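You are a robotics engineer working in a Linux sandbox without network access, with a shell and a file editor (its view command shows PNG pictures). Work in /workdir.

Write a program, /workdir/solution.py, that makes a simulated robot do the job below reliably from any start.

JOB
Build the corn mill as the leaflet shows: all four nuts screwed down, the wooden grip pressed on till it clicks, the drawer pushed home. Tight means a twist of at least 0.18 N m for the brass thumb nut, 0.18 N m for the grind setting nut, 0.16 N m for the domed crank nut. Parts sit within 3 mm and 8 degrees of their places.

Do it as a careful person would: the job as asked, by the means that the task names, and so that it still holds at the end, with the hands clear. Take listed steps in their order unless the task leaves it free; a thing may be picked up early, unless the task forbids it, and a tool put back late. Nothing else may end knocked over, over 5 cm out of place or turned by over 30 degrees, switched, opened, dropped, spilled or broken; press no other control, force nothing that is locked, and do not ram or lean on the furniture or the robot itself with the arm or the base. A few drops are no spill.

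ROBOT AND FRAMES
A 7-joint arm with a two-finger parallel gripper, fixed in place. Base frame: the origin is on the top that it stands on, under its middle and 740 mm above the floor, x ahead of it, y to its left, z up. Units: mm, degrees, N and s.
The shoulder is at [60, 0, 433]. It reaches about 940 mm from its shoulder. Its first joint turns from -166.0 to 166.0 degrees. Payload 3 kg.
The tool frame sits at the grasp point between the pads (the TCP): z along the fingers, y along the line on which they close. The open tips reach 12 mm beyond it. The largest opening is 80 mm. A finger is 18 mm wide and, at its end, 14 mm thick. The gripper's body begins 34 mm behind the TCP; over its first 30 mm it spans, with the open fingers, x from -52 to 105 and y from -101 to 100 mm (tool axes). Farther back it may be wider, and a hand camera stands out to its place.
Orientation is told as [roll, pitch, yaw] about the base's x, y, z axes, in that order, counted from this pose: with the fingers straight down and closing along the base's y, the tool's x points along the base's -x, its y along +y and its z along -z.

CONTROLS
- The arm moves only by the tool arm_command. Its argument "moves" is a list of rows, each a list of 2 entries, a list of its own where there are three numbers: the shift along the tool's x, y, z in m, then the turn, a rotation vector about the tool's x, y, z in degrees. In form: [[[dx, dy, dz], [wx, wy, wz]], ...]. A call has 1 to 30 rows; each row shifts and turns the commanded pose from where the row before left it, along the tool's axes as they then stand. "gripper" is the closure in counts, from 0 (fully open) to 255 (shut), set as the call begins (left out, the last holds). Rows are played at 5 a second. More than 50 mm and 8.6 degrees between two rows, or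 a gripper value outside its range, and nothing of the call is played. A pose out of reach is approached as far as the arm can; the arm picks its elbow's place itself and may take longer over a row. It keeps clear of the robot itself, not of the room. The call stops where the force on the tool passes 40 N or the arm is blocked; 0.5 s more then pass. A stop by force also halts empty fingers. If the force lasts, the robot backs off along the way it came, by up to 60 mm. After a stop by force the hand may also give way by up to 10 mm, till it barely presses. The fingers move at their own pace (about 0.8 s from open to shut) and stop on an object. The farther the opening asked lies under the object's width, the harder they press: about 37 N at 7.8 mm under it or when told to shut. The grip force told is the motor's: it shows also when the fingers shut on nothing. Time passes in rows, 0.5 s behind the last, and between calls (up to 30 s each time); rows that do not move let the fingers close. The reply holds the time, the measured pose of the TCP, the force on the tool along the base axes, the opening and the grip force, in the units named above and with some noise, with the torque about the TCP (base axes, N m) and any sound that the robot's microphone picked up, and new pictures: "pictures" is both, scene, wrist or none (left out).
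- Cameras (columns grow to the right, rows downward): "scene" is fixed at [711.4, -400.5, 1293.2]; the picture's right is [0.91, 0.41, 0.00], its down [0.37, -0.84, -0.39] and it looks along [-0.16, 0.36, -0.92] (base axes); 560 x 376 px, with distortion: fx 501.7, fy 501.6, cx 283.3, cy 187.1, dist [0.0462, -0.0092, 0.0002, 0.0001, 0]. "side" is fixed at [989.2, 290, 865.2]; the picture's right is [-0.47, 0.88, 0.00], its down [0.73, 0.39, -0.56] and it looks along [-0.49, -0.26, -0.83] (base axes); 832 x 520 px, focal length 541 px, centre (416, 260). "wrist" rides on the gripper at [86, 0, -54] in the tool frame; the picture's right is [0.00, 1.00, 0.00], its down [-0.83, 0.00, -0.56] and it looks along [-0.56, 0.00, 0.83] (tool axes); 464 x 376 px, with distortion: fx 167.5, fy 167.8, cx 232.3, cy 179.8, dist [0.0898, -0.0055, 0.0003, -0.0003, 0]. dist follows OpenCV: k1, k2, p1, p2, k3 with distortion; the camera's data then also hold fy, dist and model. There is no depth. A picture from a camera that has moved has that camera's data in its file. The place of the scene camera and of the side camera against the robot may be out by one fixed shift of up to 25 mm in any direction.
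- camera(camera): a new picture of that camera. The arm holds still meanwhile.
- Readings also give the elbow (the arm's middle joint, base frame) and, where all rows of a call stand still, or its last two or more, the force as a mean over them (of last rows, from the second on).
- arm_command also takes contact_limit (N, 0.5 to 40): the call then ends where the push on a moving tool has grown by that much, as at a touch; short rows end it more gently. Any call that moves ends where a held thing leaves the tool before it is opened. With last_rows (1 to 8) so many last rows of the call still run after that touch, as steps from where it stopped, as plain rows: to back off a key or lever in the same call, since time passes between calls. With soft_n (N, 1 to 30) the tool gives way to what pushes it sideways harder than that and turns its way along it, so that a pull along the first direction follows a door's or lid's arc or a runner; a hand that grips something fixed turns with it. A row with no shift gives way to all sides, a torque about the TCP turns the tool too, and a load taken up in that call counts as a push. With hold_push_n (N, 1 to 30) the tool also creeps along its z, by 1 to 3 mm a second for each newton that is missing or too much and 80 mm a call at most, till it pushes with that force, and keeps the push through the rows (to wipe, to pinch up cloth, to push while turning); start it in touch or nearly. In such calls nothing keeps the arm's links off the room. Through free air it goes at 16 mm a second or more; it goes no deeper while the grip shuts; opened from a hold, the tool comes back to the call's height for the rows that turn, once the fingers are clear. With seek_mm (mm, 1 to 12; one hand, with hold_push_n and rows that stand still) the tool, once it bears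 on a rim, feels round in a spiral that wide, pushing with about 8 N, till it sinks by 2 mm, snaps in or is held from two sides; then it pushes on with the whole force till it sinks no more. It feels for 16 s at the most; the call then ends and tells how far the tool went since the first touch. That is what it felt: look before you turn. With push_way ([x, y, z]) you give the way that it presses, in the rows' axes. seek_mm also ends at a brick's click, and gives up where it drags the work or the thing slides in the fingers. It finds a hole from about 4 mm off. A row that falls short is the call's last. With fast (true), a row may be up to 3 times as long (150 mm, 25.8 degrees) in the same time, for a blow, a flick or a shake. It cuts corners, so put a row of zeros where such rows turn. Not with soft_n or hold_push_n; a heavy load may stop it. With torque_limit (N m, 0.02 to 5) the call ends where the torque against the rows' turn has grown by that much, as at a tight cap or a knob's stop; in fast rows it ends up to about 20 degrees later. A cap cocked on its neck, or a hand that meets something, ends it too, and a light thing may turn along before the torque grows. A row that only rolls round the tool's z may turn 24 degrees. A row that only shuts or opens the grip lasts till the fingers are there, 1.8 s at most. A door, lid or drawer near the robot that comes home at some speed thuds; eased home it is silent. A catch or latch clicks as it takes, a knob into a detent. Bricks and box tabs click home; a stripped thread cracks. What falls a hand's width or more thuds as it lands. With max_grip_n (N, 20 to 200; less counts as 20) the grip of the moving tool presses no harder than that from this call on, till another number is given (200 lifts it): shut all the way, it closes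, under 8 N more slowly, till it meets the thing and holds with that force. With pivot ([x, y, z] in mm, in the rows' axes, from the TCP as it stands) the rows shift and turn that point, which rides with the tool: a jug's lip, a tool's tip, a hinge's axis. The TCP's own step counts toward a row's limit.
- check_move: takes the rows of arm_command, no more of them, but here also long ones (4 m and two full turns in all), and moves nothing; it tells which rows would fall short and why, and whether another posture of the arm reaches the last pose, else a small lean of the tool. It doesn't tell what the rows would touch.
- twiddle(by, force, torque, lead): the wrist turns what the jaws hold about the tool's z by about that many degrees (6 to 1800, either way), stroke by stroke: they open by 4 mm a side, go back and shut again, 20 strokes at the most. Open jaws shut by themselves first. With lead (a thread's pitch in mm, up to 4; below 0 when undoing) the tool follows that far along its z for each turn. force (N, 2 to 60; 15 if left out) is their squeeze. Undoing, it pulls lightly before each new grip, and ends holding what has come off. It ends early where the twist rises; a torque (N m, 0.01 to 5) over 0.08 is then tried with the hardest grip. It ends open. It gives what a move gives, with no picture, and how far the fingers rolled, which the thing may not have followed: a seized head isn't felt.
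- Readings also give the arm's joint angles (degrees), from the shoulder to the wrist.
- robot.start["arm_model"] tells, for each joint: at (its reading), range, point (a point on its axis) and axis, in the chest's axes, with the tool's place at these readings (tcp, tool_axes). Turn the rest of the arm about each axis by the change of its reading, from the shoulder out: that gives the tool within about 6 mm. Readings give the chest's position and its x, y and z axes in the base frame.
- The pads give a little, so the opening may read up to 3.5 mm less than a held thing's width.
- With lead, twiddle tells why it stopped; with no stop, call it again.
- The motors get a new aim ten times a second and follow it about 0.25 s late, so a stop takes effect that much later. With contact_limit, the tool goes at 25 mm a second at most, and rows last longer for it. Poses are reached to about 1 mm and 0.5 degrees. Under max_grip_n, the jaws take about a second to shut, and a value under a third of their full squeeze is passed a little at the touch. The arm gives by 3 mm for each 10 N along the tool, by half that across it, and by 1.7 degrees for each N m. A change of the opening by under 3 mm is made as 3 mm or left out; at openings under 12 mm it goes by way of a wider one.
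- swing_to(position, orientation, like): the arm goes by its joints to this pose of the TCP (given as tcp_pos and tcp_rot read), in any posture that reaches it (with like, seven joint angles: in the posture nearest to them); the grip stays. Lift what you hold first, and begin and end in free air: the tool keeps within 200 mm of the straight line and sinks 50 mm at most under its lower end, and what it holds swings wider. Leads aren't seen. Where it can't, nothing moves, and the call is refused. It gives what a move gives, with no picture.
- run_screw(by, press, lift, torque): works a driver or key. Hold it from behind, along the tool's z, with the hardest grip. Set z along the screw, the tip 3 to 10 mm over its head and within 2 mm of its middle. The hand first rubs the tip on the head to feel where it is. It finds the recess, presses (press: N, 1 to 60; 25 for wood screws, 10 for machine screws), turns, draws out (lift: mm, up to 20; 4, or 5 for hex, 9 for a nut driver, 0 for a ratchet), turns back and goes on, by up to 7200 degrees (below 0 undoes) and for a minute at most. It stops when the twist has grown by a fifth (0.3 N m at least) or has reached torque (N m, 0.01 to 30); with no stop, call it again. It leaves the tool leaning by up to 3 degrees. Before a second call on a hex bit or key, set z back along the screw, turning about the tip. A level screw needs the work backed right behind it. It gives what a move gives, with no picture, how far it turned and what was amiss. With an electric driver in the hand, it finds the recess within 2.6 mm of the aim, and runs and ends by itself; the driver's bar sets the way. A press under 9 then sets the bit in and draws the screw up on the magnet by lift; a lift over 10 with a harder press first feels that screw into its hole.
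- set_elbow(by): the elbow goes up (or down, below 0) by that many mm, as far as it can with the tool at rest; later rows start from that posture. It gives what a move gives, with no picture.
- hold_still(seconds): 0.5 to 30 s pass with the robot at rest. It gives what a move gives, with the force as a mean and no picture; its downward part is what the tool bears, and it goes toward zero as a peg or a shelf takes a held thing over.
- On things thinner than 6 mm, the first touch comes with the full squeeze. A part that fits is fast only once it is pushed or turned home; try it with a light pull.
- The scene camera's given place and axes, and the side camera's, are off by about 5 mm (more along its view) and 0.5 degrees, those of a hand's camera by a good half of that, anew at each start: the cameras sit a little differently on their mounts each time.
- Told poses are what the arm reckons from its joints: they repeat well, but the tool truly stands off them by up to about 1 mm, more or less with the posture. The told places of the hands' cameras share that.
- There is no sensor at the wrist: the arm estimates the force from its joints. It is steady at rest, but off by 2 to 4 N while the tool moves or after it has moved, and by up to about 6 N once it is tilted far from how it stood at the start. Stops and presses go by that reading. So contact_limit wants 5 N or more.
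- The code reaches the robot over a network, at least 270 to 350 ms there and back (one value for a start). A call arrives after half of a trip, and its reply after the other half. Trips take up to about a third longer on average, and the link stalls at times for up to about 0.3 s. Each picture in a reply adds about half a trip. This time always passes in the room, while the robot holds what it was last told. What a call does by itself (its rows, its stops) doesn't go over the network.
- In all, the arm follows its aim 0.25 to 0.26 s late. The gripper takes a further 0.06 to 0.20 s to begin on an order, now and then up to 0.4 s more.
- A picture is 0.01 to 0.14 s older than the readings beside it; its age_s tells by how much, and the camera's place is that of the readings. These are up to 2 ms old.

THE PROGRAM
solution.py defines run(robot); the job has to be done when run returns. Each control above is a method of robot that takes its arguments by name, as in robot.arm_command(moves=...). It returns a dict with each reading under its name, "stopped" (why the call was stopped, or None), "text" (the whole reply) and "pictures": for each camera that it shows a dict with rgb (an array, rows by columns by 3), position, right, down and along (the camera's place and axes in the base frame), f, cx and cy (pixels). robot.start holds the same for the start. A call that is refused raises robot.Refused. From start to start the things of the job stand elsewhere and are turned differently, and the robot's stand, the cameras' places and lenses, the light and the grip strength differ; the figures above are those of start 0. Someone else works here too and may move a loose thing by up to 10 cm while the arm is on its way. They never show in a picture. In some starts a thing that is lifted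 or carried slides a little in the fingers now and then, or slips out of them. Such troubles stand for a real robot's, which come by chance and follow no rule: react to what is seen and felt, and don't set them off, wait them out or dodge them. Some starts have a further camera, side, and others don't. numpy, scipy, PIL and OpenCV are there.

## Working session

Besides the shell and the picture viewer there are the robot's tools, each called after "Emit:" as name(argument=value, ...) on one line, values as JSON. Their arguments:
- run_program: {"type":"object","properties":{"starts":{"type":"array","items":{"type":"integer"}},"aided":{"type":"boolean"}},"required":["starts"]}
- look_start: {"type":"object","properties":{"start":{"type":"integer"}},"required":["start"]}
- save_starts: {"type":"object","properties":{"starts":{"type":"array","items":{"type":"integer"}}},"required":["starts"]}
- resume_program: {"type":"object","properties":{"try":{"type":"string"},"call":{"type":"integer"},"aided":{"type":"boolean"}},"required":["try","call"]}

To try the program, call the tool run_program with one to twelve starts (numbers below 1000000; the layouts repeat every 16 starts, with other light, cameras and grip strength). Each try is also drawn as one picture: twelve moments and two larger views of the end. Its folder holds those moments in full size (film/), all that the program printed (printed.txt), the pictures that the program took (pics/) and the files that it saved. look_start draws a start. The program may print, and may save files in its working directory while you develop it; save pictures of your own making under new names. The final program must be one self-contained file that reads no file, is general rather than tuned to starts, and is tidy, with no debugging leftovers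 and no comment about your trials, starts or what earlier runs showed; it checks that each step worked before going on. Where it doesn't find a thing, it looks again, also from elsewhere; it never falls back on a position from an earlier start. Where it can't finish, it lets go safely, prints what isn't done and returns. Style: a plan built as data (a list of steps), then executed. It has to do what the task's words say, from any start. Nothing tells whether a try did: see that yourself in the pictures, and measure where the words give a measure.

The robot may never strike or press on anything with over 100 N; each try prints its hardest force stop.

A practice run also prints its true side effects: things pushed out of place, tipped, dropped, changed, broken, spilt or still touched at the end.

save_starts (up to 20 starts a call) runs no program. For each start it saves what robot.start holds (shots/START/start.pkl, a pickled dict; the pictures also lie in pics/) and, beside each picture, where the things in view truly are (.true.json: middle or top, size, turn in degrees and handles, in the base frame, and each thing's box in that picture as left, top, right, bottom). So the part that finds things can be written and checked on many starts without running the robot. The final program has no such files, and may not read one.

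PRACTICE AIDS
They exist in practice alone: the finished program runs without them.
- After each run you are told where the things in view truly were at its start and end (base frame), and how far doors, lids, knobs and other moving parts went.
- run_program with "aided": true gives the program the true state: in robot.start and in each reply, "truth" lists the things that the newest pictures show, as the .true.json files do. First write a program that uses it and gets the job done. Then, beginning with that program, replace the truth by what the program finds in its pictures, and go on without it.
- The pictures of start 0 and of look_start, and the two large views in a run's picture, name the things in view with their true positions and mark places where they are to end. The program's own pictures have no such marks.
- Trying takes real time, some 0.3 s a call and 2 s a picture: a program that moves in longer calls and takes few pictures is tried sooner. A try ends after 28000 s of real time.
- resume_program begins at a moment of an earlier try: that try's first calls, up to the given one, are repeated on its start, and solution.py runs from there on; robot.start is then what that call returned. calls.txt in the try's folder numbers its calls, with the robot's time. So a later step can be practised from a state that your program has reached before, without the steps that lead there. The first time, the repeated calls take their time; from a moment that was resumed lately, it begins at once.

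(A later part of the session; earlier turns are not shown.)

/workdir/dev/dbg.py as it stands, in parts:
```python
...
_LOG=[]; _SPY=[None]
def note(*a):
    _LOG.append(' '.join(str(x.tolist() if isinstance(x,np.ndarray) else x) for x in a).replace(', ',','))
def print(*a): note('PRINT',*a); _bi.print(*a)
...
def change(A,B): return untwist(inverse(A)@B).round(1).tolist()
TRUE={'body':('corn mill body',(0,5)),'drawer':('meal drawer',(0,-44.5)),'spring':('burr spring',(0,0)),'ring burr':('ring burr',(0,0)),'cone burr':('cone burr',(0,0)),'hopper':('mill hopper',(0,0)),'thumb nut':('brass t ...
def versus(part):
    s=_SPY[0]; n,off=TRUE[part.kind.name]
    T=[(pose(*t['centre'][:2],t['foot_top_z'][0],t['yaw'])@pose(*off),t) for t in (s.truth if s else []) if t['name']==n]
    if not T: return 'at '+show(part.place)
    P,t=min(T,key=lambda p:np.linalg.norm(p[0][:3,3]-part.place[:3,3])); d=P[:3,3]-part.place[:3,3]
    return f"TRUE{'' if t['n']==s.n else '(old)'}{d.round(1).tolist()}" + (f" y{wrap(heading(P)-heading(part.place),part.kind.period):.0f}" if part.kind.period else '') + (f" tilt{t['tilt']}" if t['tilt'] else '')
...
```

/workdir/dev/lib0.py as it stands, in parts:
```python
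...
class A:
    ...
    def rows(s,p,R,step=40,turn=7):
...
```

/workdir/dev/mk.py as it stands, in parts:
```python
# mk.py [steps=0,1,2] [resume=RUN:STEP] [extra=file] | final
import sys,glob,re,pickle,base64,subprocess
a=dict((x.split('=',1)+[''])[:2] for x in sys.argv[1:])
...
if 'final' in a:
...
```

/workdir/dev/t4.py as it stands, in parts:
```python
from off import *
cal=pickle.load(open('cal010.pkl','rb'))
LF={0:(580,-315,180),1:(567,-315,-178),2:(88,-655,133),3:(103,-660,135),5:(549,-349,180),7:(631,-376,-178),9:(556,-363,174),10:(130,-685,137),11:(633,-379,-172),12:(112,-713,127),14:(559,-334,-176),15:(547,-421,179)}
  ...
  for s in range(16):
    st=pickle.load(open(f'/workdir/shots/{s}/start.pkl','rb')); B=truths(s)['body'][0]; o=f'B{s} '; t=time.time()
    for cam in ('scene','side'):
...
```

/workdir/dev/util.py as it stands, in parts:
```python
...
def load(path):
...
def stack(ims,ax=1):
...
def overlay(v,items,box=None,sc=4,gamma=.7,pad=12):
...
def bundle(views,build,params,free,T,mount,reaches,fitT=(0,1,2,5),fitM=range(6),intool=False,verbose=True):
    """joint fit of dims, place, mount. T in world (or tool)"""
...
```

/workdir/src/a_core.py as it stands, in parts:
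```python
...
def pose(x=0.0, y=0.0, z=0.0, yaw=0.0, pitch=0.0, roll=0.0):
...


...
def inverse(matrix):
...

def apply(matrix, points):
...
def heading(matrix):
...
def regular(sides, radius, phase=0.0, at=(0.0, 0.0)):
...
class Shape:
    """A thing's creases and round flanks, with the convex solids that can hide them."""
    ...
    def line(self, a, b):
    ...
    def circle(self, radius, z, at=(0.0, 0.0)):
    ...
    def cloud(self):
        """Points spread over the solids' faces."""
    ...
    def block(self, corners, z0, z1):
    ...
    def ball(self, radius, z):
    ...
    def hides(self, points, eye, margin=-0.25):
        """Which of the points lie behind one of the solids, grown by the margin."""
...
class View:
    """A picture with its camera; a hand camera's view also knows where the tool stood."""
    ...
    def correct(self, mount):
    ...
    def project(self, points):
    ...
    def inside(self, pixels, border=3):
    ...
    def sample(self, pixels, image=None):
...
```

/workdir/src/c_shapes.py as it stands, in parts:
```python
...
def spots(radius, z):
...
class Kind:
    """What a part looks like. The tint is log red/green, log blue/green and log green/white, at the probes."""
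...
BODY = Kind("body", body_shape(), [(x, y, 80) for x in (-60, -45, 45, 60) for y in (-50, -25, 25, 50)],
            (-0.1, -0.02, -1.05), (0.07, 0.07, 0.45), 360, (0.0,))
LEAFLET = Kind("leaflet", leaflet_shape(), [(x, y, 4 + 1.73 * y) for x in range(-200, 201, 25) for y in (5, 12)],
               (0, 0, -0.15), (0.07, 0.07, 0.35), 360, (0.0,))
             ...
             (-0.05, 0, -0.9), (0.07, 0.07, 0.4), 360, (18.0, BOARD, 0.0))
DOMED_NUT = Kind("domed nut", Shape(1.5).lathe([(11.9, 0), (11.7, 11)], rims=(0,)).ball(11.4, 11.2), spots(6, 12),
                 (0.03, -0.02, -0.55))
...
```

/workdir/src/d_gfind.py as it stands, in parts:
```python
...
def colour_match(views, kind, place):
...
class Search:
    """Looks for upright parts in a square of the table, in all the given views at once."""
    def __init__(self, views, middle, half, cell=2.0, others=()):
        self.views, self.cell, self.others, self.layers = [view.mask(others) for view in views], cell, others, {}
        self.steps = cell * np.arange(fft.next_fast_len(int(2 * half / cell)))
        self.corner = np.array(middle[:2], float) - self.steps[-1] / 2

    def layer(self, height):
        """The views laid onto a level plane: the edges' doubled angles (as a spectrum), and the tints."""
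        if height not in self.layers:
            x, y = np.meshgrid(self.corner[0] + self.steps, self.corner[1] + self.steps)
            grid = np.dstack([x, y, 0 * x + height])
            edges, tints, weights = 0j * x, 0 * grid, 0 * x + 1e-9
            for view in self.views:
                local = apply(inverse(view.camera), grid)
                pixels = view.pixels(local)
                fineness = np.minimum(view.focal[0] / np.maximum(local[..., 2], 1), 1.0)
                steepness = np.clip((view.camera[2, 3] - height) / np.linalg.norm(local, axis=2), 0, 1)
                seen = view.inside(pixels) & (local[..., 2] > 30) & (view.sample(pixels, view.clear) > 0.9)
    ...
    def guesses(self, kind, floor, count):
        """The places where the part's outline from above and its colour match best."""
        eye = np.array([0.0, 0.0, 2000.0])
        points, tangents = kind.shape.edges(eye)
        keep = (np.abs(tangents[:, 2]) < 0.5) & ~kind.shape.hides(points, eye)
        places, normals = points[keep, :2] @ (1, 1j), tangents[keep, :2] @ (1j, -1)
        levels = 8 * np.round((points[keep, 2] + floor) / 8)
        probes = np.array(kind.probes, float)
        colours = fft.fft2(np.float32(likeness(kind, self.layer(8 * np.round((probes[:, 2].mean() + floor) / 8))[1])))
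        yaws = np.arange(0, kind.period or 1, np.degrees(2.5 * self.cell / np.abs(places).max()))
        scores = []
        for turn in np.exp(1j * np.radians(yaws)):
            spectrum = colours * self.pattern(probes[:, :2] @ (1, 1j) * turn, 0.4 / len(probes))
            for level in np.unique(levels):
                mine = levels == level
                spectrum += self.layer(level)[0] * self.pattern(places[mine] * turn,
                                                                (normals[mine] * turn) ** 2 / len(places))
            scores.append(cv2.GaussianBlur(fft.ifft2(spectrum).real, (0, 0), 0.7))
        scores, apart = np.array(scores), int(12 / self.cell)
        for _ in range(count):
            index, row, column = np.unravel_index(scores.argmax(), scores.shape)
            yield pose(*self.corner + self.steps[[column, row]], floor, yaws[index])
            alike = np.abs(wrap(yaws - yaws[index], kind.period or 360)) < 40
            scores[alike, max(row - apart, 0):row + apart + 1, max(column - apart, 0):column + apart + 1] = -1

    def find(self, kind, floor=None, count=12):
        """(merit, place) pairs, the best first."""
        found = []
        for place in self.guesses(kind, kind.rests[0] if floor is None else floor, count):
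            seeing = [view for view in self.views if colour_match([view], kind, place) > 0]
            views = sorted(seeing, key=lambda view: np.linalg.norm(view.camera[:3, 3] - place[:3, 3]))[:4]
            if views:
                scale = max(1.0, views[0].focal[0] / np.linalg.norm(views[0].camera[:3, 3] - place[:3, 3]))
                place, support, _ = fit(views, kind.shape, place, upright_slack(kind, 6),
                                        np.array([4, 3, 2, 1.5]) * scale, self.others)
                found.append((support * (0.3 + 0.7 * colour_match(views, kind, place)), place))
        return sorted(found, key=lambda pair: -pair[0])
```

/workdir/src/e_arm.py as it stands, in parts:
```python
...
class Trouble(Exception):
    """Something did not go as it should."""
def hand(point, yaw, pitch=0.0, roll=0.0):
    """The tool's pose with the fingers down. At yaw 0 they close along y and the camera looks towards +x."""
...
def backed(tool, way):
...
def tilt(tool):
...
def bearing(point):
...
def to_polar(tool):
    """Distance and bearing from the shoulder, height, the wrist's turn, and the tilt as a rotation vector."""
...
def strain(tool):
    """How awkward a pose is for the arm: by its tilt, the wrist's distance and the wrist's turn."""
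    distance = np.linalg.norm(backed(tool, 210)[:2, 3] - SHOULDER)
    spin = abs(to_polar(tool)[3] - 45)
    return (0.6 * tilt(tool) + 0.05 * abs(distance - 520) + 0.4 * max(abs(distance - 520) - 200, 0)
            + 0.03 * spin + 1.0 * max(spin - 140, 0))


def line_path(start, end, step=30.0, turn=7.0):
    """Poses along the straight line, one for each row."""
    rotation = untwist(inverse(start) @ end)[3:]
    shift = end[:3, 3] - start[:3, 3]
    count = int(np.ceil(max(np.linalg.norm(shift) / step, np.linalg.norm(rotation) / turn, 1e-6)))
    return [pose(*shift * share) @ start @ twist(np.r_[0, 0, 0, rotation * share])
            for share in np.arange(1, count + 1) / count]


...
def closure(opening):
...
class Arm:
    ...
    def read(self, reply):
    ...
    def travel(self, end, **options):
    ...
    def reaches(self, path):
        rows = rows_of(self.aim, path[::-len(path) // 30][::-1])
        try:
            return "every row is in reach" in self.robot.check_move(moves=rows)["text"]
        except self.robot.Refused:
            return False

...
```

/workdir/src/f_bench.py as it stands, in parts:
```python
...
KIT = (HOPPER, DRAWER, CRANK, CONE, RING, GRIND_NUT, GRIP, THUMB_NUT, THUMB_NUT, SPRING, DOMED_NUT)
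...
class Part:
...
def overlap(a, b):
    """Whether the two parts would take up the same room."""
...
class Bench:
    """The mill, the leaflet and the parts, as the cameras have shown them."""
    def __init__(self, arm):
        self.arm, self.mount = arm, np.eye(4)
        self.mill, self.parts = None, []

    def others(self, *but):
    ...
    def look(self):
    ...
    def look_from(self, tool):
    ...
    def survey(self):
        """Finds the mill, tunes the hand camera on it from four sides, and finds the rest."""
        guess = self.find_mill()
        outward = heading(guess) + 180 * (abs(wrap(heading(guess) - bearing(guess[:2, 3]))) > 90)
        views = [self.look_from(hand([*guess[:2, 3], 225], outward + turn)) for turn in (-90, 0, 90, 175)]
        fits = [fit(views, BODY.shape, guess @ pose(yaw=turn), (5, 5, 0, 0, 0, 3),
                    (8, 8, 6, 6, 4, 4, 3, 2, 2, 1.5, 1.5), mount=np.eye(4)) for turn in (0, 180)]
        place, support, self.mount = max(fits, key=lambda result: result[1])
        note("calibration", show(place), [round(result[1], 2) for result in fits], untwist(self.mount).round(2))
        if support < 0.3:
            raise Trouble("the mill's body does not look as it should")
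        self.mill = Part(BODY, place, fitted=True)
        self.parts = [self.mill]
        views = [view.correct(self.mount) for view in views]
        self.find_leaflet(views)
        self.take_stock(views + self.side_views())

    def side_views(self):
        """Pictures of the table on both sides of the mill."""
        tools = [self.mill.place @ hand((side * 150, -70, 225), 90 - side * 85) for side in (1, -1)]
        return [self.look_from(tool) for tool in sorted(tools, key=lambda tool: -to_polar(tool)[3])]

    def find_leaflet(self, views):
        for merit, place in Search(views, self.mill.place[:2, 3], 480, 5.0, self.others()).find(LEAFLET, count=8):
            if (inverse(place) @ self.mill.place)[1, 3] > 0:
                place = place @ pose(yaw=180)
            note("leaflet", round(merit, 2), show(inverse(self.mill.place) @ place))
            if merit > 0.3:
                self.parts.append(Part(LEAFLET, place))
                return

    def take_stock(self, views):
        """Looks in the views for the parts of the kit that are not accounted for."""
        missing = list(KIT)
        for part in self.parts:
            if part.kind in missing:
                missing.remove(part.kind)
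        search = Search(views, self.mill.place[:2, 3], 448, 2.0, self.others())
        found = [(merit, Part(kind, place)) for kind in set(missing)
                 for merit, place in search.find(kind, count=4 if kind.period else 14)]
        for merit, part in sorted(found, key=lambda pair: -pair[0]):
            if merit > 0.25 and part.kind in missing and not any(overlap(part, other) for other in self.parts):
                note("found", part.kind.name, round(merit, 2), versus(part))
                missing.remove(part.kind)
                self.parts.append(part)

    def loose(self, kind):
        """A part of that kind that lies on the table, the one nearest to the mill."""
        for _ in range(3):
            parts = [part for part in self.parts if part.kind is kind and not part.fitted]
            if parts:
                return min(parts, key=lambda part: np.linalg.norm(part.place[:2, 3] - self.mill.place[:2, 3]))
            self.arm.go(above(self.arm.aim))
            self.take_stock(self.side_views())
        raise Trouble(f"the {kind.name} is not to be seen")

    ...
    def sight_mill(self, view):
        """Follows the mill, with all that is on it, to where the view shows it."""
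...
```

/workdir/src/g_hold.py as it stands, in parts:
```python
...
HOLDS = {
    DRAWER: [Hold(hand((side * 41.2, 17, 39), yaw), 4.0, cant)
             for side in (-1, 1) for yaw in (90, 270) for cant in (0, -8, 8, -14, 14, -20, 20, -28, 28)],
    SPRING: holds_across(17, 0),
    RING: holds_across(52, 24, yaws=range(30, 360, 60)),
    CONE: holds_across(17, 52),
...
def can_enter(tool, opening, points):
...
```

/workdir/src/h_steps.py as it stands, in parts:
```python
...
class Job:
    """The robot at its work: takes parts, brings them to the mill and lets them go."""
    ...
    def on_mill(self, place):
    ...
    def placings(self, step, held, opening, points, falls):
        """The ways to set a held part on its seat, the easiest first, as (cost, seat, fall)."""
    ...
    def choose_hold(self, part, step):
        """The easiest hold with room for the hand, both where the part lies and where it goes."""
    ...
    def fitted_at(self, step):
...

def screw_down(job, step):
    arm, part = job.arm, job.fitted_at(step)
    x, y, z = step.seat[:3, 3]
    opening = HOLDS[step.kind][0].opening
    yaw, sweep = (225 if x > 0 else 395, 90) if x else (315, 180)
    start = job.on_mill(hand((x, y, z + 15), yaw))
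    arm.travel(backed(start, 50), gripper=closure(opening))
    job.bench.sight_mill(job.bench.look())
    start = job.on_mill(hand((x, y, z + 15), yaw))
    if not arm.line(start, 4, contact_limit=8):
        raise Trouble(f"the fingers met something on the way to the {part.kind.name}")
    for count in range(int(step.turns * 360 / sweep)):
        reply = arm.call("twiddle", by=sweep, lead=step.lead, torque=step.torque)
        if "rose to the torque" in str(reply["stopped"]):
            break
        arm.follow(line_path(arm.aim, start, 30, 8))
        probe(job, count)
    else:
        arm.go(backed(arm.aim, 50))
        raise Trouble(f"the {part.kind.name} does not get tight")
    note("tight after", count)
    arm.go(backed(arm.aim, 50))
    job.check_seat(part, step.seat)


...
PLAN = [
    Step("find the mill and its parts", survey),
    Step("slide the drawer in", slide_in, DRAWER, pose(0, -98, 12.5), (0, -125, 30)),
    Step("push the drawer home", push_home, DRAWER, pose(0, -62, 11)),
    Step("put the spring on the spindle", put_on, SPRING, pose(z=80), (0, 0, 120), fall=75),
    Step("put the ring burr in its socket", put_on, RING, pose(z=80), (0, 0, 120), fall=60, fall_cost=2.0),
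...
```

```bash
cd /workdir/dev && cat > off.py <<'EOF'
import sys,glob,time,json,pickle; sys.path.insert(0,'/workdir/dev')
import cv2,numpy as np
exec(''.join(open(f).read() for f in sorted(glob.glob('/workdir/src/*.py')))+open('/workdir/dev/dbg.py').read())
import builtins; print=builtins.print
from util import stack,overlay
def toolpose(rep): r,p,y=rep['tcp_rot']; return hand(rep['tcp_pos'],y,p,r)
def views_of(run):
    L=pickle.load(open(f'/workdir/runs/{run}/log.pkl','rb')); out=[]; last=None
    for i,(t,r) in enumerate(L):
        if 'tcp_pos' in r: last=r
        if r.get('pictures') and 'wrist' in r['pictures'] and last and t!='start': v=View(r['pictures']['wrist'],toolpose(last),last['gripper_width']); v.tag=t; v.i=i; v.truth=r.get('truth'); out.append(v)
    return out
def states_of(run): return pickle.load(open(f'/workdir/runs/{run}/states.pkl','rb'))
def true_things(s):
    T={}
    for f in glob.glob(f'/workdir/shots/{s}/pics/*.true.json'):
        for t in json.load(open(f))['things']: T[(t['name'],tuple(t['centre']))]=dict(t,n=0)
    return list(T.values())
KINDS={k.name:k for k in (*KIT,BODY,LEAFLET)}
STARTS=[0,1,2,3,5,7,9,10,11,12,14,15]
def flush():
    print('\n'.join(_LOG)); _LOG.clear()
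EOF
cat > t5.py <<'EOF'
exec(open('/workdir/dev/off.py').read())
cal=pickle.load(open('cal010.pkl','rb'))
class R:
    class Refused(Exception): pass
    def __init__(s,st): s.start=st
    def check_move(s,moves): return {'text':'every row is in reach'}
class S: n=0
for s in map(int,sys.argv[1:]):
    _SPY[0]=S(); S.truth=true_things(s)
    job=Job(R(pickle.load(open(f'/workdir/shots/{s}/start.pkl','rb')))); b=job.bench
    B,b.mount=cal[s]; V=[v.correct(b.mount) for v in views_of(f'010_start{s}') if v.tag in('far','cal','near')]
    b.mill=Part(BODY,B,True); b.parts=[b.mill]; t=time.time(); b.find_leaflet(V); b.take_stock(V); note('time',round(time.time()-t))
    for step in PLAN:
        if step.start:
            t=time.time()
            try:
                p=b.loose(step.kind); h=job.choose_hold(p,step); o=job.placings(step,inverse(h.tool),h.opening,b.cloud(B[:3,3],p),{})
                _LOG[-1]+=f' {step.kind.name} -> fall {o[0][2]:.1f} {to_polar(B@o[0][1]@h.tool).round().tolist()} {time.time()-t:.1f}s'
                p.place=B@o[0][1]; p.fitted=True
            except Exception as e: note('FAIL',step.name,repr(e))
    flush()
EOF
python3 t5.py 0 12
```

```text
leaflet 0.69 [-16.0,136.7,0.0] yaw -14.8 lean 0.0
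found cone burr 0.86 TRUE[0.1,0.3,0.0]
found crank 0.84 TRUE[0.5,-0.5,0.0] y-0
found wooden grip 0.84 TRUE[1.2,0.3,0.0]
found drawer 0.82 TRUE[0.4,-0.5,0.0] y-0
found hopper 0.74 TRUE[-0.4,-0.2,0.0] y-0
found thumb nut 0.7 TRUE[0.3,0.1,0.0]
found ring burr 0.69 TRUE[0.4,-0.0,0.0] y0
found spring 0.69 TRUE[-0.4,0.0,0.0]
found grind nut 0.63 TRUE[0.4,-0.2,0.0]
found thumb nut 0.63 TRUE[1.5,-0.4,0.0]
found domed nut 0.49 TRUE[538.2,-77.7,0.0]
time 6
hold 17 23 [735.0,5.0,47.0,88.0,-0.0,-8.0] 8 drawer -> fall 0.0 [409.0, -3.0, 52.0, 108.0, 0.0, 0.0] 0.4s
hold 34 36 [273.0,-2.0,24.0,32.0,-8.0,13.0] 0.0 spring -> fall 64.7 [478.0, -11.0, 96.0, 56.0, -12.0, 8.0] 2.2s
hold 30 71 [651.0,5.0,32.0,88.0,-42.0,1.0] 0.0 ring burr -> fall 4.5 [478.0, -11.0, 104.0, 56.0, -35.0, 24.0] 1.4s
hold 46 20 [306.0,-24.0,60.0,54.0,0.0,0.0] 0.0 cone burr -> fall 13.0 [478.0, -11.0, 148.0, 56.0, 0.0, 0.0] 3.1s
hold 24 15 [692.0,-6.0,57.0,69.0,0.0,0.0] 0.0 hopper -> fall 14.0 [522.0, -11.0, 147.0, -94.0, -0.0, -0.0] 0.7s
hold 51 62 [202.0,-4.0,24.0,4.0,-1.0,15.0] 0.0 thumb nut -> fall 0.0 [404.0, -16.0, 131.0, 31.0, -8.0, 13.0] 2.1s
hold 50 88 [133.0,-8.0,25.0,8.0,-4.0,30.0] 0.0 thumb nut -> fall 0.0 [554.0, -7.0, 132.0, 82.0, -30.0, 4.0] 1.5s
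hold 46 41 [241.0,-29.0,24.0,-1.0,0.0,15.0] 0.0 grind nut -> fall 0.0 [478.0, -11.0, 174.0, 56.0, -12.0, 8.0] 2.1s
hold 8 52 [227.0,14.0,34.0,-9.0,2.0,15.0] 0.0 crank -> fall 0.0 [489.0, -13.0, 183.0, 118.0, -13.0, -7.0] 0.4s
hold 60 85 [131.0,29.0,25.0,1.0,-1.0,42.0] 0.0 domed nut -> fall 0.0 [478.0, -11.0, 203.0, 86.0, -42.0, 3.0] 1.5s
hold 82 63 [186.0,-41.0,36.0,11.0,-6.0,29.0] 0.0 wooden grip -> fall 0.0 [531.0, -21.0, 210.0, 96.0, -30.0, -3.0] 2.3s
leaflet 0.54 [-24.3,152.6,0.0] yaw -22.2 lean 0.0
found cone burr 0.91 TRUE[0.2,0.9,0.0]
found crank 0.84 TRUE[0.8,1.2,0.0] y1
found wooden grip 0.83 TRUE[-0.1,0.4,0.0]
found drawer 0.83 TRUE[-0.9,0.2,0.0] y-0
found ring burr 0.74 TRUE[-0.4,0.3,0.0] y0
found hopper 0.74 TRUE[-0.3,0.1,0.0] y0
found spring 0.71 TRUE[0.4,0.6,0.0]
found thumb nut 0.65 TRUE[0.5,0.7,0.0]
found grind nut 0.63 TRUE[-0.1,1.1,0.0]
found thumb nut 0.62 TRUE[-0.2,1.2,0.0]
found domed nut 0.54 TRUE[594.1,-508.5,0.0]
time 6
hold 17 33 [803.0,-53.0,47.0,94.0,1.0,-20.0] 20 drawer -> fall 0.0 [482.0, -64.0, 52.0, 121.0, 0.0, 0.0] 0.2s
hold 31 17 [358.0,-66.0,22.0,36.0,0.0,0.0] 0.0 spring -> fall 67.0 [561.0, -69.0, 94.0, 36.0, 0.0, 0.0] 2.3s
hold 34 76 [720.0,-53.0,32.0,94.0,-42.0,-3.0] 0.0 ring burr -> fall 4.3 [561.0, -69.0, 104.0, 126.0, -34.0, -25.0] 1.4s
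hold 42 9 [408.0,-82.0,60.0,52.0,0.0,0.0] 0.0 cone burr -> fall 13.0 [561.0, -69.0, 148.0, 36.0, 0.0, 0.0] 3.1s
hold 24 38 [773.0,-63.0,57.0,74.0,0.0,0.0] 0.0 hopper -> fall 14.0 [517.0, -70.0, 147.0, 97.0, 0.0, 0.0] 0.6s
hold 52 24 [292.0,-70.0,24.0,40.0,0.0,0.0] 0.0 thumb nut -> fall 0.0 [497.0, -75.0, 131.0, 42.0, 0.0, 0.0] 2.0s
hold 48 53 [229.0,-77.0,24.0,167.0,3.0,15.0] 0.0 thumb nut -> fall 0.0 [630.0, -65.0, 131.0, 2.0, 0.0, -15.0] 1.6s
hold 49 11 [346.0,-87.0,22.0,57.0,0.0,0.0] 0.0 grind nut -> fall 0.0 [561.0, -69.0, 172.0, 36.0, 0.0, 0.0] 2.2s
hold 9 31 [299.0,-57.0,34.0,8.0,-2.0,15.0] 0.0 crank -> fall 0.0 [576.0, -71.0, 183.0, 128.0, -12.0, -9.0] 0.5s
hold 60 40 [248.0,-152.0,24.0,2.0,-1.0,15.0] 0.0 domed nut -> fall 0.0 [561.0, -69.0, 202.0, 126.0, -12.0, -9.0] 1.5s
hold 82 28 [294.0,-95.0,36.0,35.0,0.0,0.0] 0.0 wooden grip -> fall 0.0 [629.0, -77.0, 210.0, 44.0, 0.0, 0.0] 2.4s
```

```bash
cd /workdir/dev && cat > t6.py <<'EOF'
exec(open('/workdir/dev/off.py').read())
cal=pickle.load(open('cal010.pkl','rb')); rows=[]
for s in STARTS[:8]:
    B,m=cal[s]; V=[v.correct(m) for v in views_of(f'010_start{s}') if v.tag in('far','cal')]
    t=[t for t in true_things(s) if t['name'].startswith('domed')][0]; P=pose(*t['centre'][:2],8); ims=[]
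    for v in V:
        c=v.project(P[:3,3]+[0,0,10]).astype(int)
        if v.inside(c,18) and not BODY.shape.hides(apply(inverse(B),[P[:3,3]+[0,0,10]]),apply(inverse(B),v.camera[:3,3]))[0]:
            box=[c[0]-18,c[1]-18,c[0]+18,c[1]+18]; ims+= [overlay(v,[(Shape(),P)],box,5,1.0)]+([overlay(v,[(DOMED_NUT.shape,P)],box,5,1.0)] if v.tag=='far' else [])
    rows.append(stack(ims))
cv2.imwrite('t.png',stack([stack(rows[:4],0),stack(rows[4:],0)]))
EOF
python3 t6.py
```

```text
(no output)
```

View /workdir/dev/t.png

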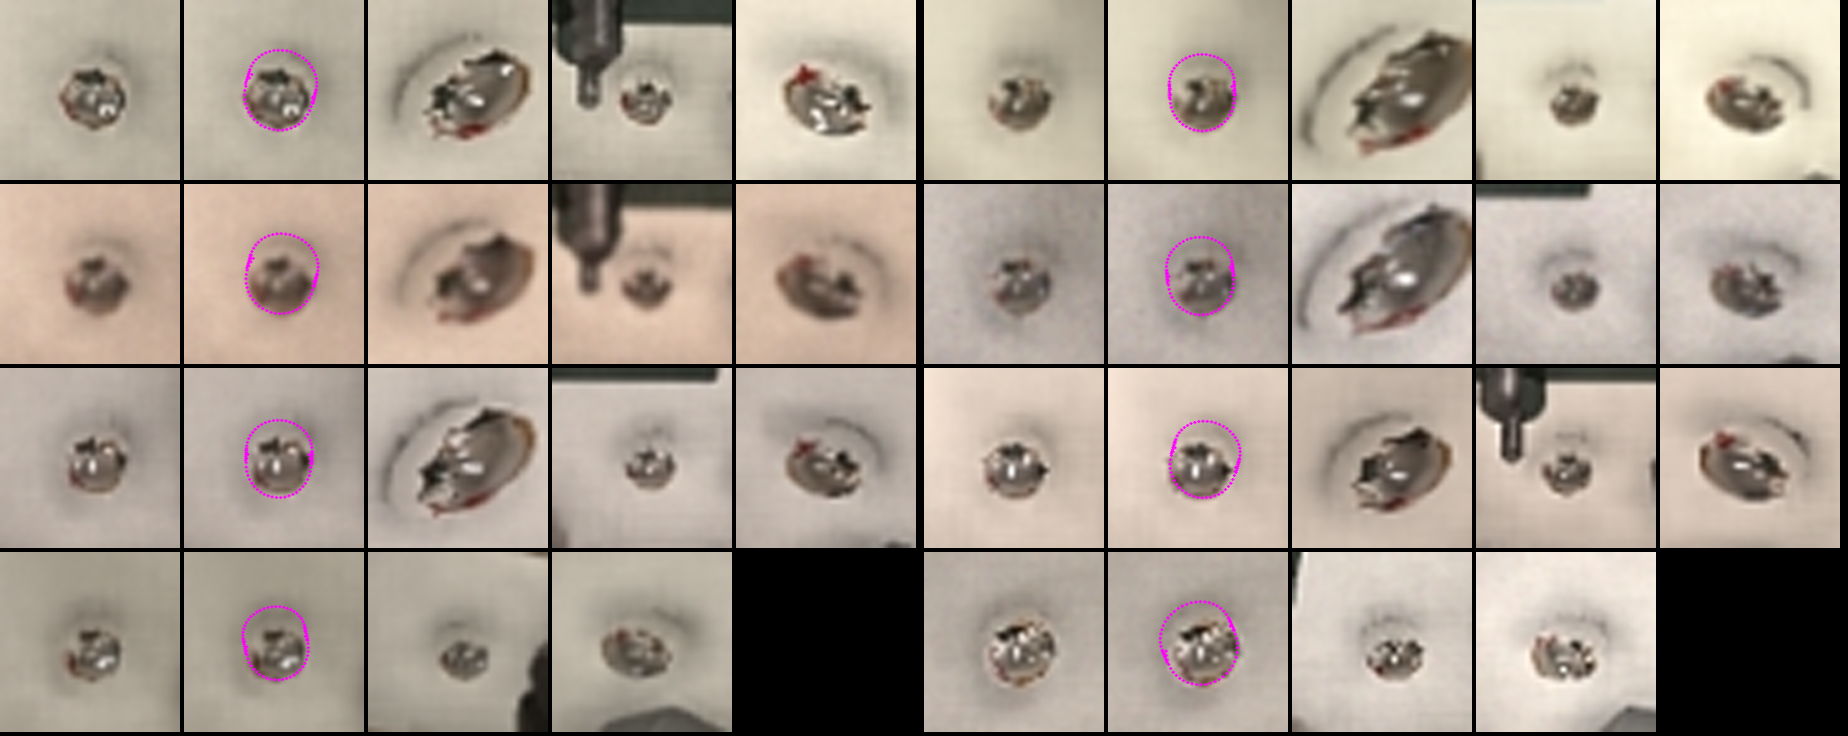

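```bash
cd /workdir/dev && cat > t6.py <<'EOF'
exec(open('/workdir/dev/off.py').read())
from util import bundle
cal=pickle.load(open('cal010.pkl','rb')); rows=[]
for s in STARTS:
    B,m=cal[s]; V=[v.correct(m) for v in views_of(f'010_start{s}') if v.tag in('far','cal')]
    t=[t for t in true_things(s) if t['name'].startswith('domed')][0]; P=pose(*t['centre'][:2],8); W=[]
    for v in V:
        c=v.project(P[:3,3]+[0,0,10]).astype(int)
        if v.inside(c,18) and not BODY.shape.hides(apply(inverse(B),[P[:3,3]+[0,0,10]]),apply(inverse(B),v.camera[:3,3]))[0]: W.append(v)
    def build(p):
        sh=Shape(1.5); sh.shares=lambda l:((np.arange(40)+.5)/40)[:,None]; return sh.ball(p['r'],p['z'])
    p,T,_=bundle(W,build,dict(r=9.7,z=15),['r','z'],P,m,(3,2,2,1.5,1.5),fitT=(0,1),fitM=(),verbose=False); print(s,len(W),{k:round(v,1) for k,v in p.items()},change(P,T))
EOF
python3 t6.py
```

```text
0 4 {'r': np.float64(10.1), 'z': np.float64(15.3)} [-1.2, 0.2, 0.0, 0.0, 0.0, 0.0]
1 4 {'r': np.float64(9.7), 'z': np.float64(14.7)} [0.7, 0.7, 0.0, 0.0, 0.0, 0.0]
2 4 {'r': np.float64(9.5), 'z': np.float64(13.8)} [0.9, -0.2, 0.0, 0.0, 0.0, 0.0]
3 3 {'r': np.float64(9.8), 'z': np.float64(16.5)} [-0.6, 0.2, 0.0, 0.0, 0.0, 0.0]
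5 4 {'r': np.float64(10.0), 'z': np.float64(15.1)} [0.1, 0.4, 0.0, 0.0, 0.0, 0.0]
7 4 {'r': np.float64(9.5), 'z': np.float64(14.3)} [0.4, 0.7, 0.0, 0.0, 0.0, 0.0]
9 4 {'r': np.float64(9.9), 'z': np.float64(15.7)} [0.5, -0.7, 0.0, 0.0, 0.0, 0.0]
10 3 {'r': np.float64(9.9), 'z': np.float64(15.4)} [0.8, 0.9, 0.0, 0.0, 0.0, 0.0]
11 4 {'r': np.float64(10.1), 'z': np.float64(14.7)} [-0.9, 0.4, 0.0, 0.0, 0.0, 0.0]
12 4 {'r': np.float64(10.1), 'z': np.float64(15.1)} [0.1, 0.2, 0.0, 0.0, 0.0, 0.0]
14 4 {'r': np.float64(9.4), 'z': np.float64(16.3)} [-1.3, -0.7, 0.0, 0.0, 0.0, 0.0]
15 4 {'r': np.float64(9.9), 'z': np.float64(15.3)} [0.4, 0.5, 0.0, 0.0, 0.0, 0.0]
```

```bash
cd /workdir && python3 - <<'EOF'
p='src/c_shapes.py'; s=open(p).read()
old=s[s.index('DOMED_NUT = '):s.index('GRIP = ')]
s=s.replace(old,'''DOMED_NUT = Kind("domed nut", Shape(1.5).circle(11.9, 0).block(regular(14, 11.9), 0, 6).ball(9.8, 15.1), spots(4, 15),
                 (0.07, -0.07, -0.65))
''')
open(p,'w').write(s)
p='src/e_arm.py'; s=open(p).read()
old=s[s.index('    return (0.6 * tilt(tool)'):s.index('def line_path')]
s=s.replace(old,'''    return (tilt(tool) + 0.02 * abs(distance - 480) + max(abs(distance - 480) - 280, 0)
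            + 0.03 * spin + max(spin - 140, 0))


''')
open(p,'w').write(s)
EOF
cd dev; cat > t7.py <<'EOF'
exec(open('/workdir/dev/off.py').read())
cal=pickle.load(open('cal010.pkl','rb'))
class S: n=0
class A: pass
for s in map(int,sys.argv[1:]):
    _SPY[0]=S(); S.truth=true_things(s); b=Bench(None)
    B,b.mount=cal[s]; V=[v.correct(b.mount) for v in views_of(f'010_start{s}') if v.tag in('far','cal','near')]
    b.mill=Part(BODY,B,True); b.parts=[b.mill]; b.find_leaflet(V); _LOG.clear()
    search=Search(V,B[:2,3],448,2.0,b.others()); o=f'{s}: '
    TP=[Part(KINDS[k],pose(*t['centre'][:2],t['foot_top_z'][0],t['yaw'])@pose(*off)) for k,(n,off) in TRUE.items() for t in S.truth if t['name']==n]+b.parts
    for kind in dict.fromkeys(KIT):
        C=search.find(kind,count=4 if kind.period else 14); mine=[p for p in TP if p.kind is kind]
        good=[max([q for q,c in C if np.linalg.norm(c[:2,3]-p.place[:2,3])<5]+[0]) for p in mine]
        bad=[(q,c) for q,c in C if not any(overlap(Part(kind,c),p) for p in TP)]
        o+=f"{kind.name[:5]} {min(good):.2f}/{bad[0][0] if bad else 0:.2f}"+(f"@{bad[0][1][:2,3].round().astype(int).tolist()}" if bad and bad[0][0]>min(good)-.15 else '')+' '
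        if kind is DOMED_NUT:
            v=V[0]; o+=str(np.median(v.sample(v.project(apply(mine[0].place,kind.probes))[None],v.tint)[0],axis=0).round(2))
    print(o,flush=True)
EOF
(python3 t7.py 0 1 2 3 5 7 > a.txt &  python3 t7.py 9 10 11 12 14 15 > b.txt; wait; cat a.txt b.txt)
```

```text
0: hoppe 0.74/0.00 drawe 0.82/0.00 crank 0.84/0.00 cone  0.86/0.22 ring  0.69/0.00 grind 0.63/0.13 woode 0.84/0.27 thumb 0.63/0.22 sprin 0.69/0.44 domed 0.32/0.41@[177, 62] [ 0.01  0.   -0.38]
1: hoppe 0.66/0.00 drawe 0.74/0.00 crank 0.76/0.00 cone  0.72/0.27 ring  0.64/0.00 grind 0.57/0.00 woode 0.70/0.33 thumb 0.69/0.12 sprin 0.68/0.36 domed 0.55/0.20 [ 0.02 -0.02 -0.55]
2: hoppe 0.73/0.00 drawe 0.78/0.00 crank 0.77/0.00 cone  0.88/0.42 ring  0.72/0.00 grind 0.69/0.51 woode 0.78/0.32 thumb 0.45/0.56@[583, -929] sprin 0.69/0.64@[452, -898] domed 0.62/0.30 [ 0.05 -0.02 -0.49]
3: hoppe 0.67/0.00 drawe 0.70/0.00 crank 0.72/0.00 cone  0.85/0.34 ring  0.66/0.00 grind 0.58/0.48@[546, -885] woode 0.71/0.28 thumb 0.57/0.47@[587, -921] sprin 0.82/0.43 domed 0.50/0.46@[-217, -113] [ 0.02 -0.01 -0.53]
5: hoppe 0.72/0.00 drawe 0.79/0.00 crank 0.73/0.00 cone  0.82/0.32 ring  0.73/0.00 grind 0.59/0.00 woode 0.79/0.42 thumb 0.65/0.16 sprin 0.64/0.43 domed 0.61/0.22 [ 0.05 -0.04 -0.74]
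7: hoppe 0.70/0.00 drawe 0.76/0.00 crank 0.75/0.00 cone  0.80/0.30 ring  0.63/0.00 grind 0.61/0.00 woode 0.77/0.38 thumb 0.42/0.22 sprin 0.65/0.39 domed 0.56/0.20 [ 0.03 -0.03 -0.62]
9: hoppe 0.72/0.00 drawe 0.84/0.00 crank 0.81/0.00 cone  0.84/0.26 ring  0.71/0.00 grind 0.62/0.00 woode 0.82/0.20 thumb 0.72/0.22 sprin 0.74/0.44 domed 0.51/0.16 [-0.03  0.03 -0.33]
10: hoppe 0.78/0.00 drawe 0.82/0.00 crank 0.81/0.00 cone  0.89/0.49 ring  0.77/0.00 grind 0.69/0.49 woode 0.79/0.30 thumb 0.58/0.52@[608, -899] sprin 0.75/0.50 domed 0.60/0.46@[695, -281] [ 0.03 -0.02 -0.56]
11: hoppe 0.73/0.00 drawe 0.73/0.00 crank 0.77/0.00 cone  0.88/0.25 ring  0.62/0.00 grind 0.60/0.00 woode 0.81/0.41 thumb 0.68/0.15 sprin 0.67/0.43 domed 0.00/0.35@[792, 307] [ 0.01  0.   -0.45]
12: hoppe 0.74/0.00 drawe 0.83/0.00 crank 0.84/0.00 cone  0.91/0.38 ring  0.74/0.00 grind 0.63/0.41 woode 0.83/0.46 thumb 0.62/0.23 sprin 0.71/0.34 domed 0.56/0.38 [ 0.01 -0.01 -0.43]
14: hoppe 0.69/0.00 drawe 0.68/0.00 crank 0.77/0.00 cone  0.80/0.32 ring  0.65/0.00 grind 0.59/0.00 woode 0.69/0.28 thumb 0.64/0.20 sprin 0.55/0.39 domed 0.32/0.25@[582, 273] [ 0.01 -0.03 -0.25]
15: hoppe 0.65/0.00 drawe 0.62/0.00 crank 0.57/0.00 cone  0.74/0.29 ring  0.57/0.00 grind 0.53/0.00 woode 0.00/0.34@[949, -171] thumb 0.61/0.18 sprin 0.80/0.36 domed 0.43/0.28 [ 0.03 -0.02 -0.41]
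```

```bash
cd /workdir && python3 - <<'EOF'
p='src/c_shapes.py'; s=open(p).read()
s=s.replace("(0.07, -0.07, -0.65))","(0.02, -0.02, -0.45))")
open(p,'w').write(s)
p='src/d_gfind.py'; s=open(p).read()
s=s.replace('''        self.corner = np.array(middle[:2], float) - self.steps[-1] / 2
''','''        self.corner = np.array(middle[:2], float) - self.steps[-1] / 2
        x, y = np.meshgrid(*(2 * [np.linspace(-1, 1, len(self.steps))]))
        self.odds = np.clip(3.2 - 2.6 * np.hypot(x, y), 0, 1)

    def cell_of(self, points):
        return tuple(np.clip(np.round((points[..., :2] - self.corner) / self.cell).astype(int), 0, len(self.steps) - 1).T[::-1])

    def rule_out(self, shape, place):
        """Leaves the room that a known thing takes up out of the search."""
        taken = np.zeros(self.odds.shape, np.uint8)
        taken[self.cell_of(apply(place, shape.cloud))] = 1
        self.odds[cv2.dilate(taken, np.ones((2 * int(7 / self.cell) + 1,) * 2, np.uint8)) > 0] = 0
''')
s=s.replace("scores.append(cv2.GaussianBlur(fft.ifft2(spectrum).real, (0, 0), 0.7))","scores.append(cv2.GaussianBlur(fft.ifft2(spectrum).real, (0, 0), 0.7) * self.odds)")
s=s.replace('''                found.append((support * (0.3 + 0.7 * colour_match(views, kind, place)), place))
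''','''                merit = support * (0.3 + 0.7 * colour_match(views, kind, place))
                found.append((merit * self.odds[self.cell_of(place[:3, 3])], place))
''')
open(p,'w').write(s)
p='src/f_bench.py'; s=open(p).read()
old=s[s.index("        search = Search(views, self.mill.place[:2, 3], 448"):s.index("    def loose(")]
s=s.replace(old,'''        search = Search(views, self.mill.place[:2, 3], 448, 2.0, self.others())
        for least in (0.6, 0.45, 0.25):
            for shape, place in self.others():
                search.rule_out(shape, place)
            found = [(merit, Part(kind, place)) for kind in dict.fromkeys(missing)
                     for merit, place in search.find(kind, count=4 if kind.period else 12)]
            for merit, part in sorted(found, key=lambda pair: -pair[0]):
                if merit > least and part.kind in missing and not any(overlap(part, other) for other in self.parts):
                    note("found", part.kind.name, round(merit, 2), versus(part))
                    missing.remove(part.kind)
                    self.parts.append(part)

''')
open(p,'w').write(s)
EOF
cd dev; cat > t7.py <<'EOF'
exec(open('/workdir/dev/off.py').read())
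cal=pickle.load(open('cal010.pkl','rb'))
class S: n=0
for s in map(int,sys.argv[1:]):
    _SPY[0]=S(); S.truth=true_things(s); b=Bench(None)
    B,b.mount=cal[s]; V=[v.correct(b.mount) for v in views_of(f'010_start{s}') if v.tag in('far','cal','near')]
    b.mill=Part(BODY,B,True); b.parts=[b.mill]; b.find_leaflet(V); _LOG.clear(); t=time.time()
    b.take_stock(V); print(s,len(_LOG),f'{time.time()-t:.0f}s',[l[6:] for l in _LOG if float(l.split(' TRUE')[0].split()[-1])<.56 or np.abs(eval(l.split('TRUE')[1].split()[0])).max()>2.5],flush=True)
EOF
(python3 t7.py 0 1 2 3 5 7 > a.txt &  python3 t7.py 9 10 11 12 14 15 > b.txt; wait; cat a.txt b.txt)
```

```text
0 11 7s []
1 11 7s ['domed nut 0.54 TRUE[-0.3,-0.8,0.0]']
2 11 6s ['thumb nut 0.45 TRUE[-1.0,0.0,0.0]']
3 11 8s ['drawer 0.58 TRUE[94.4,53.3,0.0] y179', 'domed nut 0.55 TRUE[-0.7,0.3,0.0]']
5 11 7s ['domed nut 0.48 TRUE[-0.2,-0.5,0.0]']
7 11 7s ['thumb nut 0.42 TRUE[0.7,-0.3,0.0]']
9 11 7s []
10 11 6s []
11 11 7s ['wooden grip 0.81 TRUE[3.4,1.0,0.0]']
12 11 6s []
14 11 7s ['spring 0.55 TRUE[0.2,1.0,0.0]']
15 11 8s ['grind nut 0.53 TRUE[-0.4,0.3,0.0]', 'wooden grip 0.34 TRUE[-700.6,6.4,0.0]']
```

```bash
cd /workdir && python3 - <<'EOF'
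p='src/d_gfind.py'; s=open(p).read()
s=s.replace("np.clip(3.2 - 2.6 * np.hypot(x, y), 0, 1)","np.clip(3.7 - 3 * np.hypot(x, y), 0, 1)")
open(p,'w').write(s)
p='src/f_bench.py'; s=open(p).read()
s=s.replace("self.mill.place[:2, 3], 448, 2.0","self.mill.place[:2, 3], 500, 2.0")
s=s.replace("(0.6, 0.45, 0.25)","(0.6, 0.45, 0.36)")
old=s[s.index("    def side_views"):s.index("    def find_leaflet")]
s=s.replace(old,'''    def side_views(self):
        """Pictures of the table on both sides of the mill, from other places each time."""
        self.sweeps += 1
        x, turn = ((150, 10), (120, 40), (170, -20))[(self.sweeps - 1) % 3]
        tools = [self.mill.place @ hand((side * x, y, 230), 90 - side * (90 - turn) + 180 * (side < 0) * 0)
                 for side in (1, -1) for y in (-20, -120)[::side]]
        return [self.look_from(tool) for tool in tools]

'''.replace(" + 180 * (side < 0) * 0",""))
s=s.replace("self.mill, self.parts = None, []","self.mill, self.parts, self.sweeps = None, [], 0")
open(p,'w').write(s)
EOF
cd dev; python3 - <<'EOF'
exec(open('/workdir/dev/off.py').read())
cal=pickle.load(open('cal010.pkl','rb'))
for s in STARTS:
    B=cal[s][0]; print(s,[[round(to_polar(B@hand((side*x,y,230),90-side*(90-turn)))[3]) for side in (1,-1) for y in (-20,-120)] for x,turn in ((150,10),(120,40),(170,-20))],round(to_polar(B@hand((-83,0,125),395))[3]),round(to_polar(B@hand((0,0,125),315))[3]))
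EOF
```

```text
0 [[224, 207, 8, -1], [-109, 236, -21, -31], [196, 179, 37, 28]] 237 161
1 [[216, 202, 5, -3], [-116, 231, -25, -33], [187, 172, 34, 26]] 233 156
2 [[229, 215, 12, 3], [-104, -117, -17, -26], [201, 187, 41, 33]] -119 165
3 [[223, 207, 8, -1], [-110, 236, -21, -31], [194, 178, 37, 29]] 237 160
5 [[211, 196, 2, -7], [239, 225, -28, -37], [182, 166, 31, 23]] 230 152
7 [[212, 198, 3, -6], [-120, 227, -27, -36], [183, 168, 32, 24]] 231 153
9 [[217, 203, 5, -3], [-115, 232, -24, -33], [189, 174, 35, 27]] 234 157
10 [[194, 178, -8, -16], [224, 209, -37, -47], [165, 147, 22, 14]] 220 140
11 [[202, 187, -3, -11], [231, 218, -33, -42], [172, 157, 27, 19]] 224 146
12 [[236, 225, 17, 9], [-97, -107, -11, -20], [208, 197, 47, 39]] -113 171
14 [[204, 188, -2, -11], [233, 218, -32, -41], [175, 158, 28, 19]] 226 147
15 [[225, 212, 10, 2], [-108, -120, -19, -27], [196, 183, 40, 32]] 239 162
```

```bash
cd /workdir && python3 - <<'EOF'
p='src/f_bench.py'; s=open(p).read()
old=s[s.index("    def side_views"):s.index("    def find_leaflet")]
s=s.replace(old,'''    def side_views(self):
        """Pictures of the table on both sides of the mill, from other places each time."""
        x, turn = ((150, 0), (120, -40), (170, 20))[self.sweeps % 3]
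        self.sweeps += 1
        sides = sorted(apply(self.mill.place, [[(x, -10, 230), (x, -110, 230)], [(-x, -110, 230), (-x, -10, 230)]]),
                       key=lambda points: np.linalg.norm(points[0, :2]))
        return [self.look_from(hand(point, bearing(point) + spin + turn))
                for points, spin in zip(sides, (180, 0)) for point in points]

''')
s=s.replace("for turn in (-90, 0, 90, 175)]","for turn in (-90, 0, 85, 165)]")
open(p,'w').write(s)
p='src/h_steps.py'; s=open(p).read()
old=s[s.index("def screw_down"):s.index("    for count in range(int(step.turns")]
s=s.replace(old,'''def widest_swing(job, part, point, opening):
    """The yaw from which the hand can turn a nut farthest without meeting anything, and how far that is."""
    points, yaws, best, sweep = job.bench.cloud(point, part), bearing(point) + np.arange(-95, 216, 5), (0, 0), -5
    for yaw in yaws:
        sweep = sweep + 5 if can_enter(hand(point, yaw), opening, points) else -5
        best = max(best, (min(sweep, 180), -abs(yaw - yaws[-15]), yaw))
    return best[-1], best[0]


def screw_down(job, step):
    arm, part = job.arm, job.fitted_at(step)
    opening, point = HOLDS[step.kind][0].opening, (0, 0, 15)
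    yaw, sweep = widest_swing(job, part, apply(job.on_mill(step.seat), point), opening)
    note("swing", round(yaw - heading(job.bench.mill.place)) % 360, sweep)
    arm.travel(backed(hand(apply(job.on_mill(step.seat), point), yaw), 50), gripper=closure(opening))
    job.bench.sight_mill(job.bench.look())
    start = hand(apply(job.on_mill(step.seat), point), yaw)
    if not arm.line(start, 4, contact_limit=8):
        raise Trouble(f"the fingers met something on the way to the {part.kind.name}")
''')
open(p,'w').write(s)
EOF
python3 dev/mk.py steps='[0,1,2,3,4,5,6]'
```

```text
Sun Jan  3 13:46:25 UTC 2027
1212 lines
```

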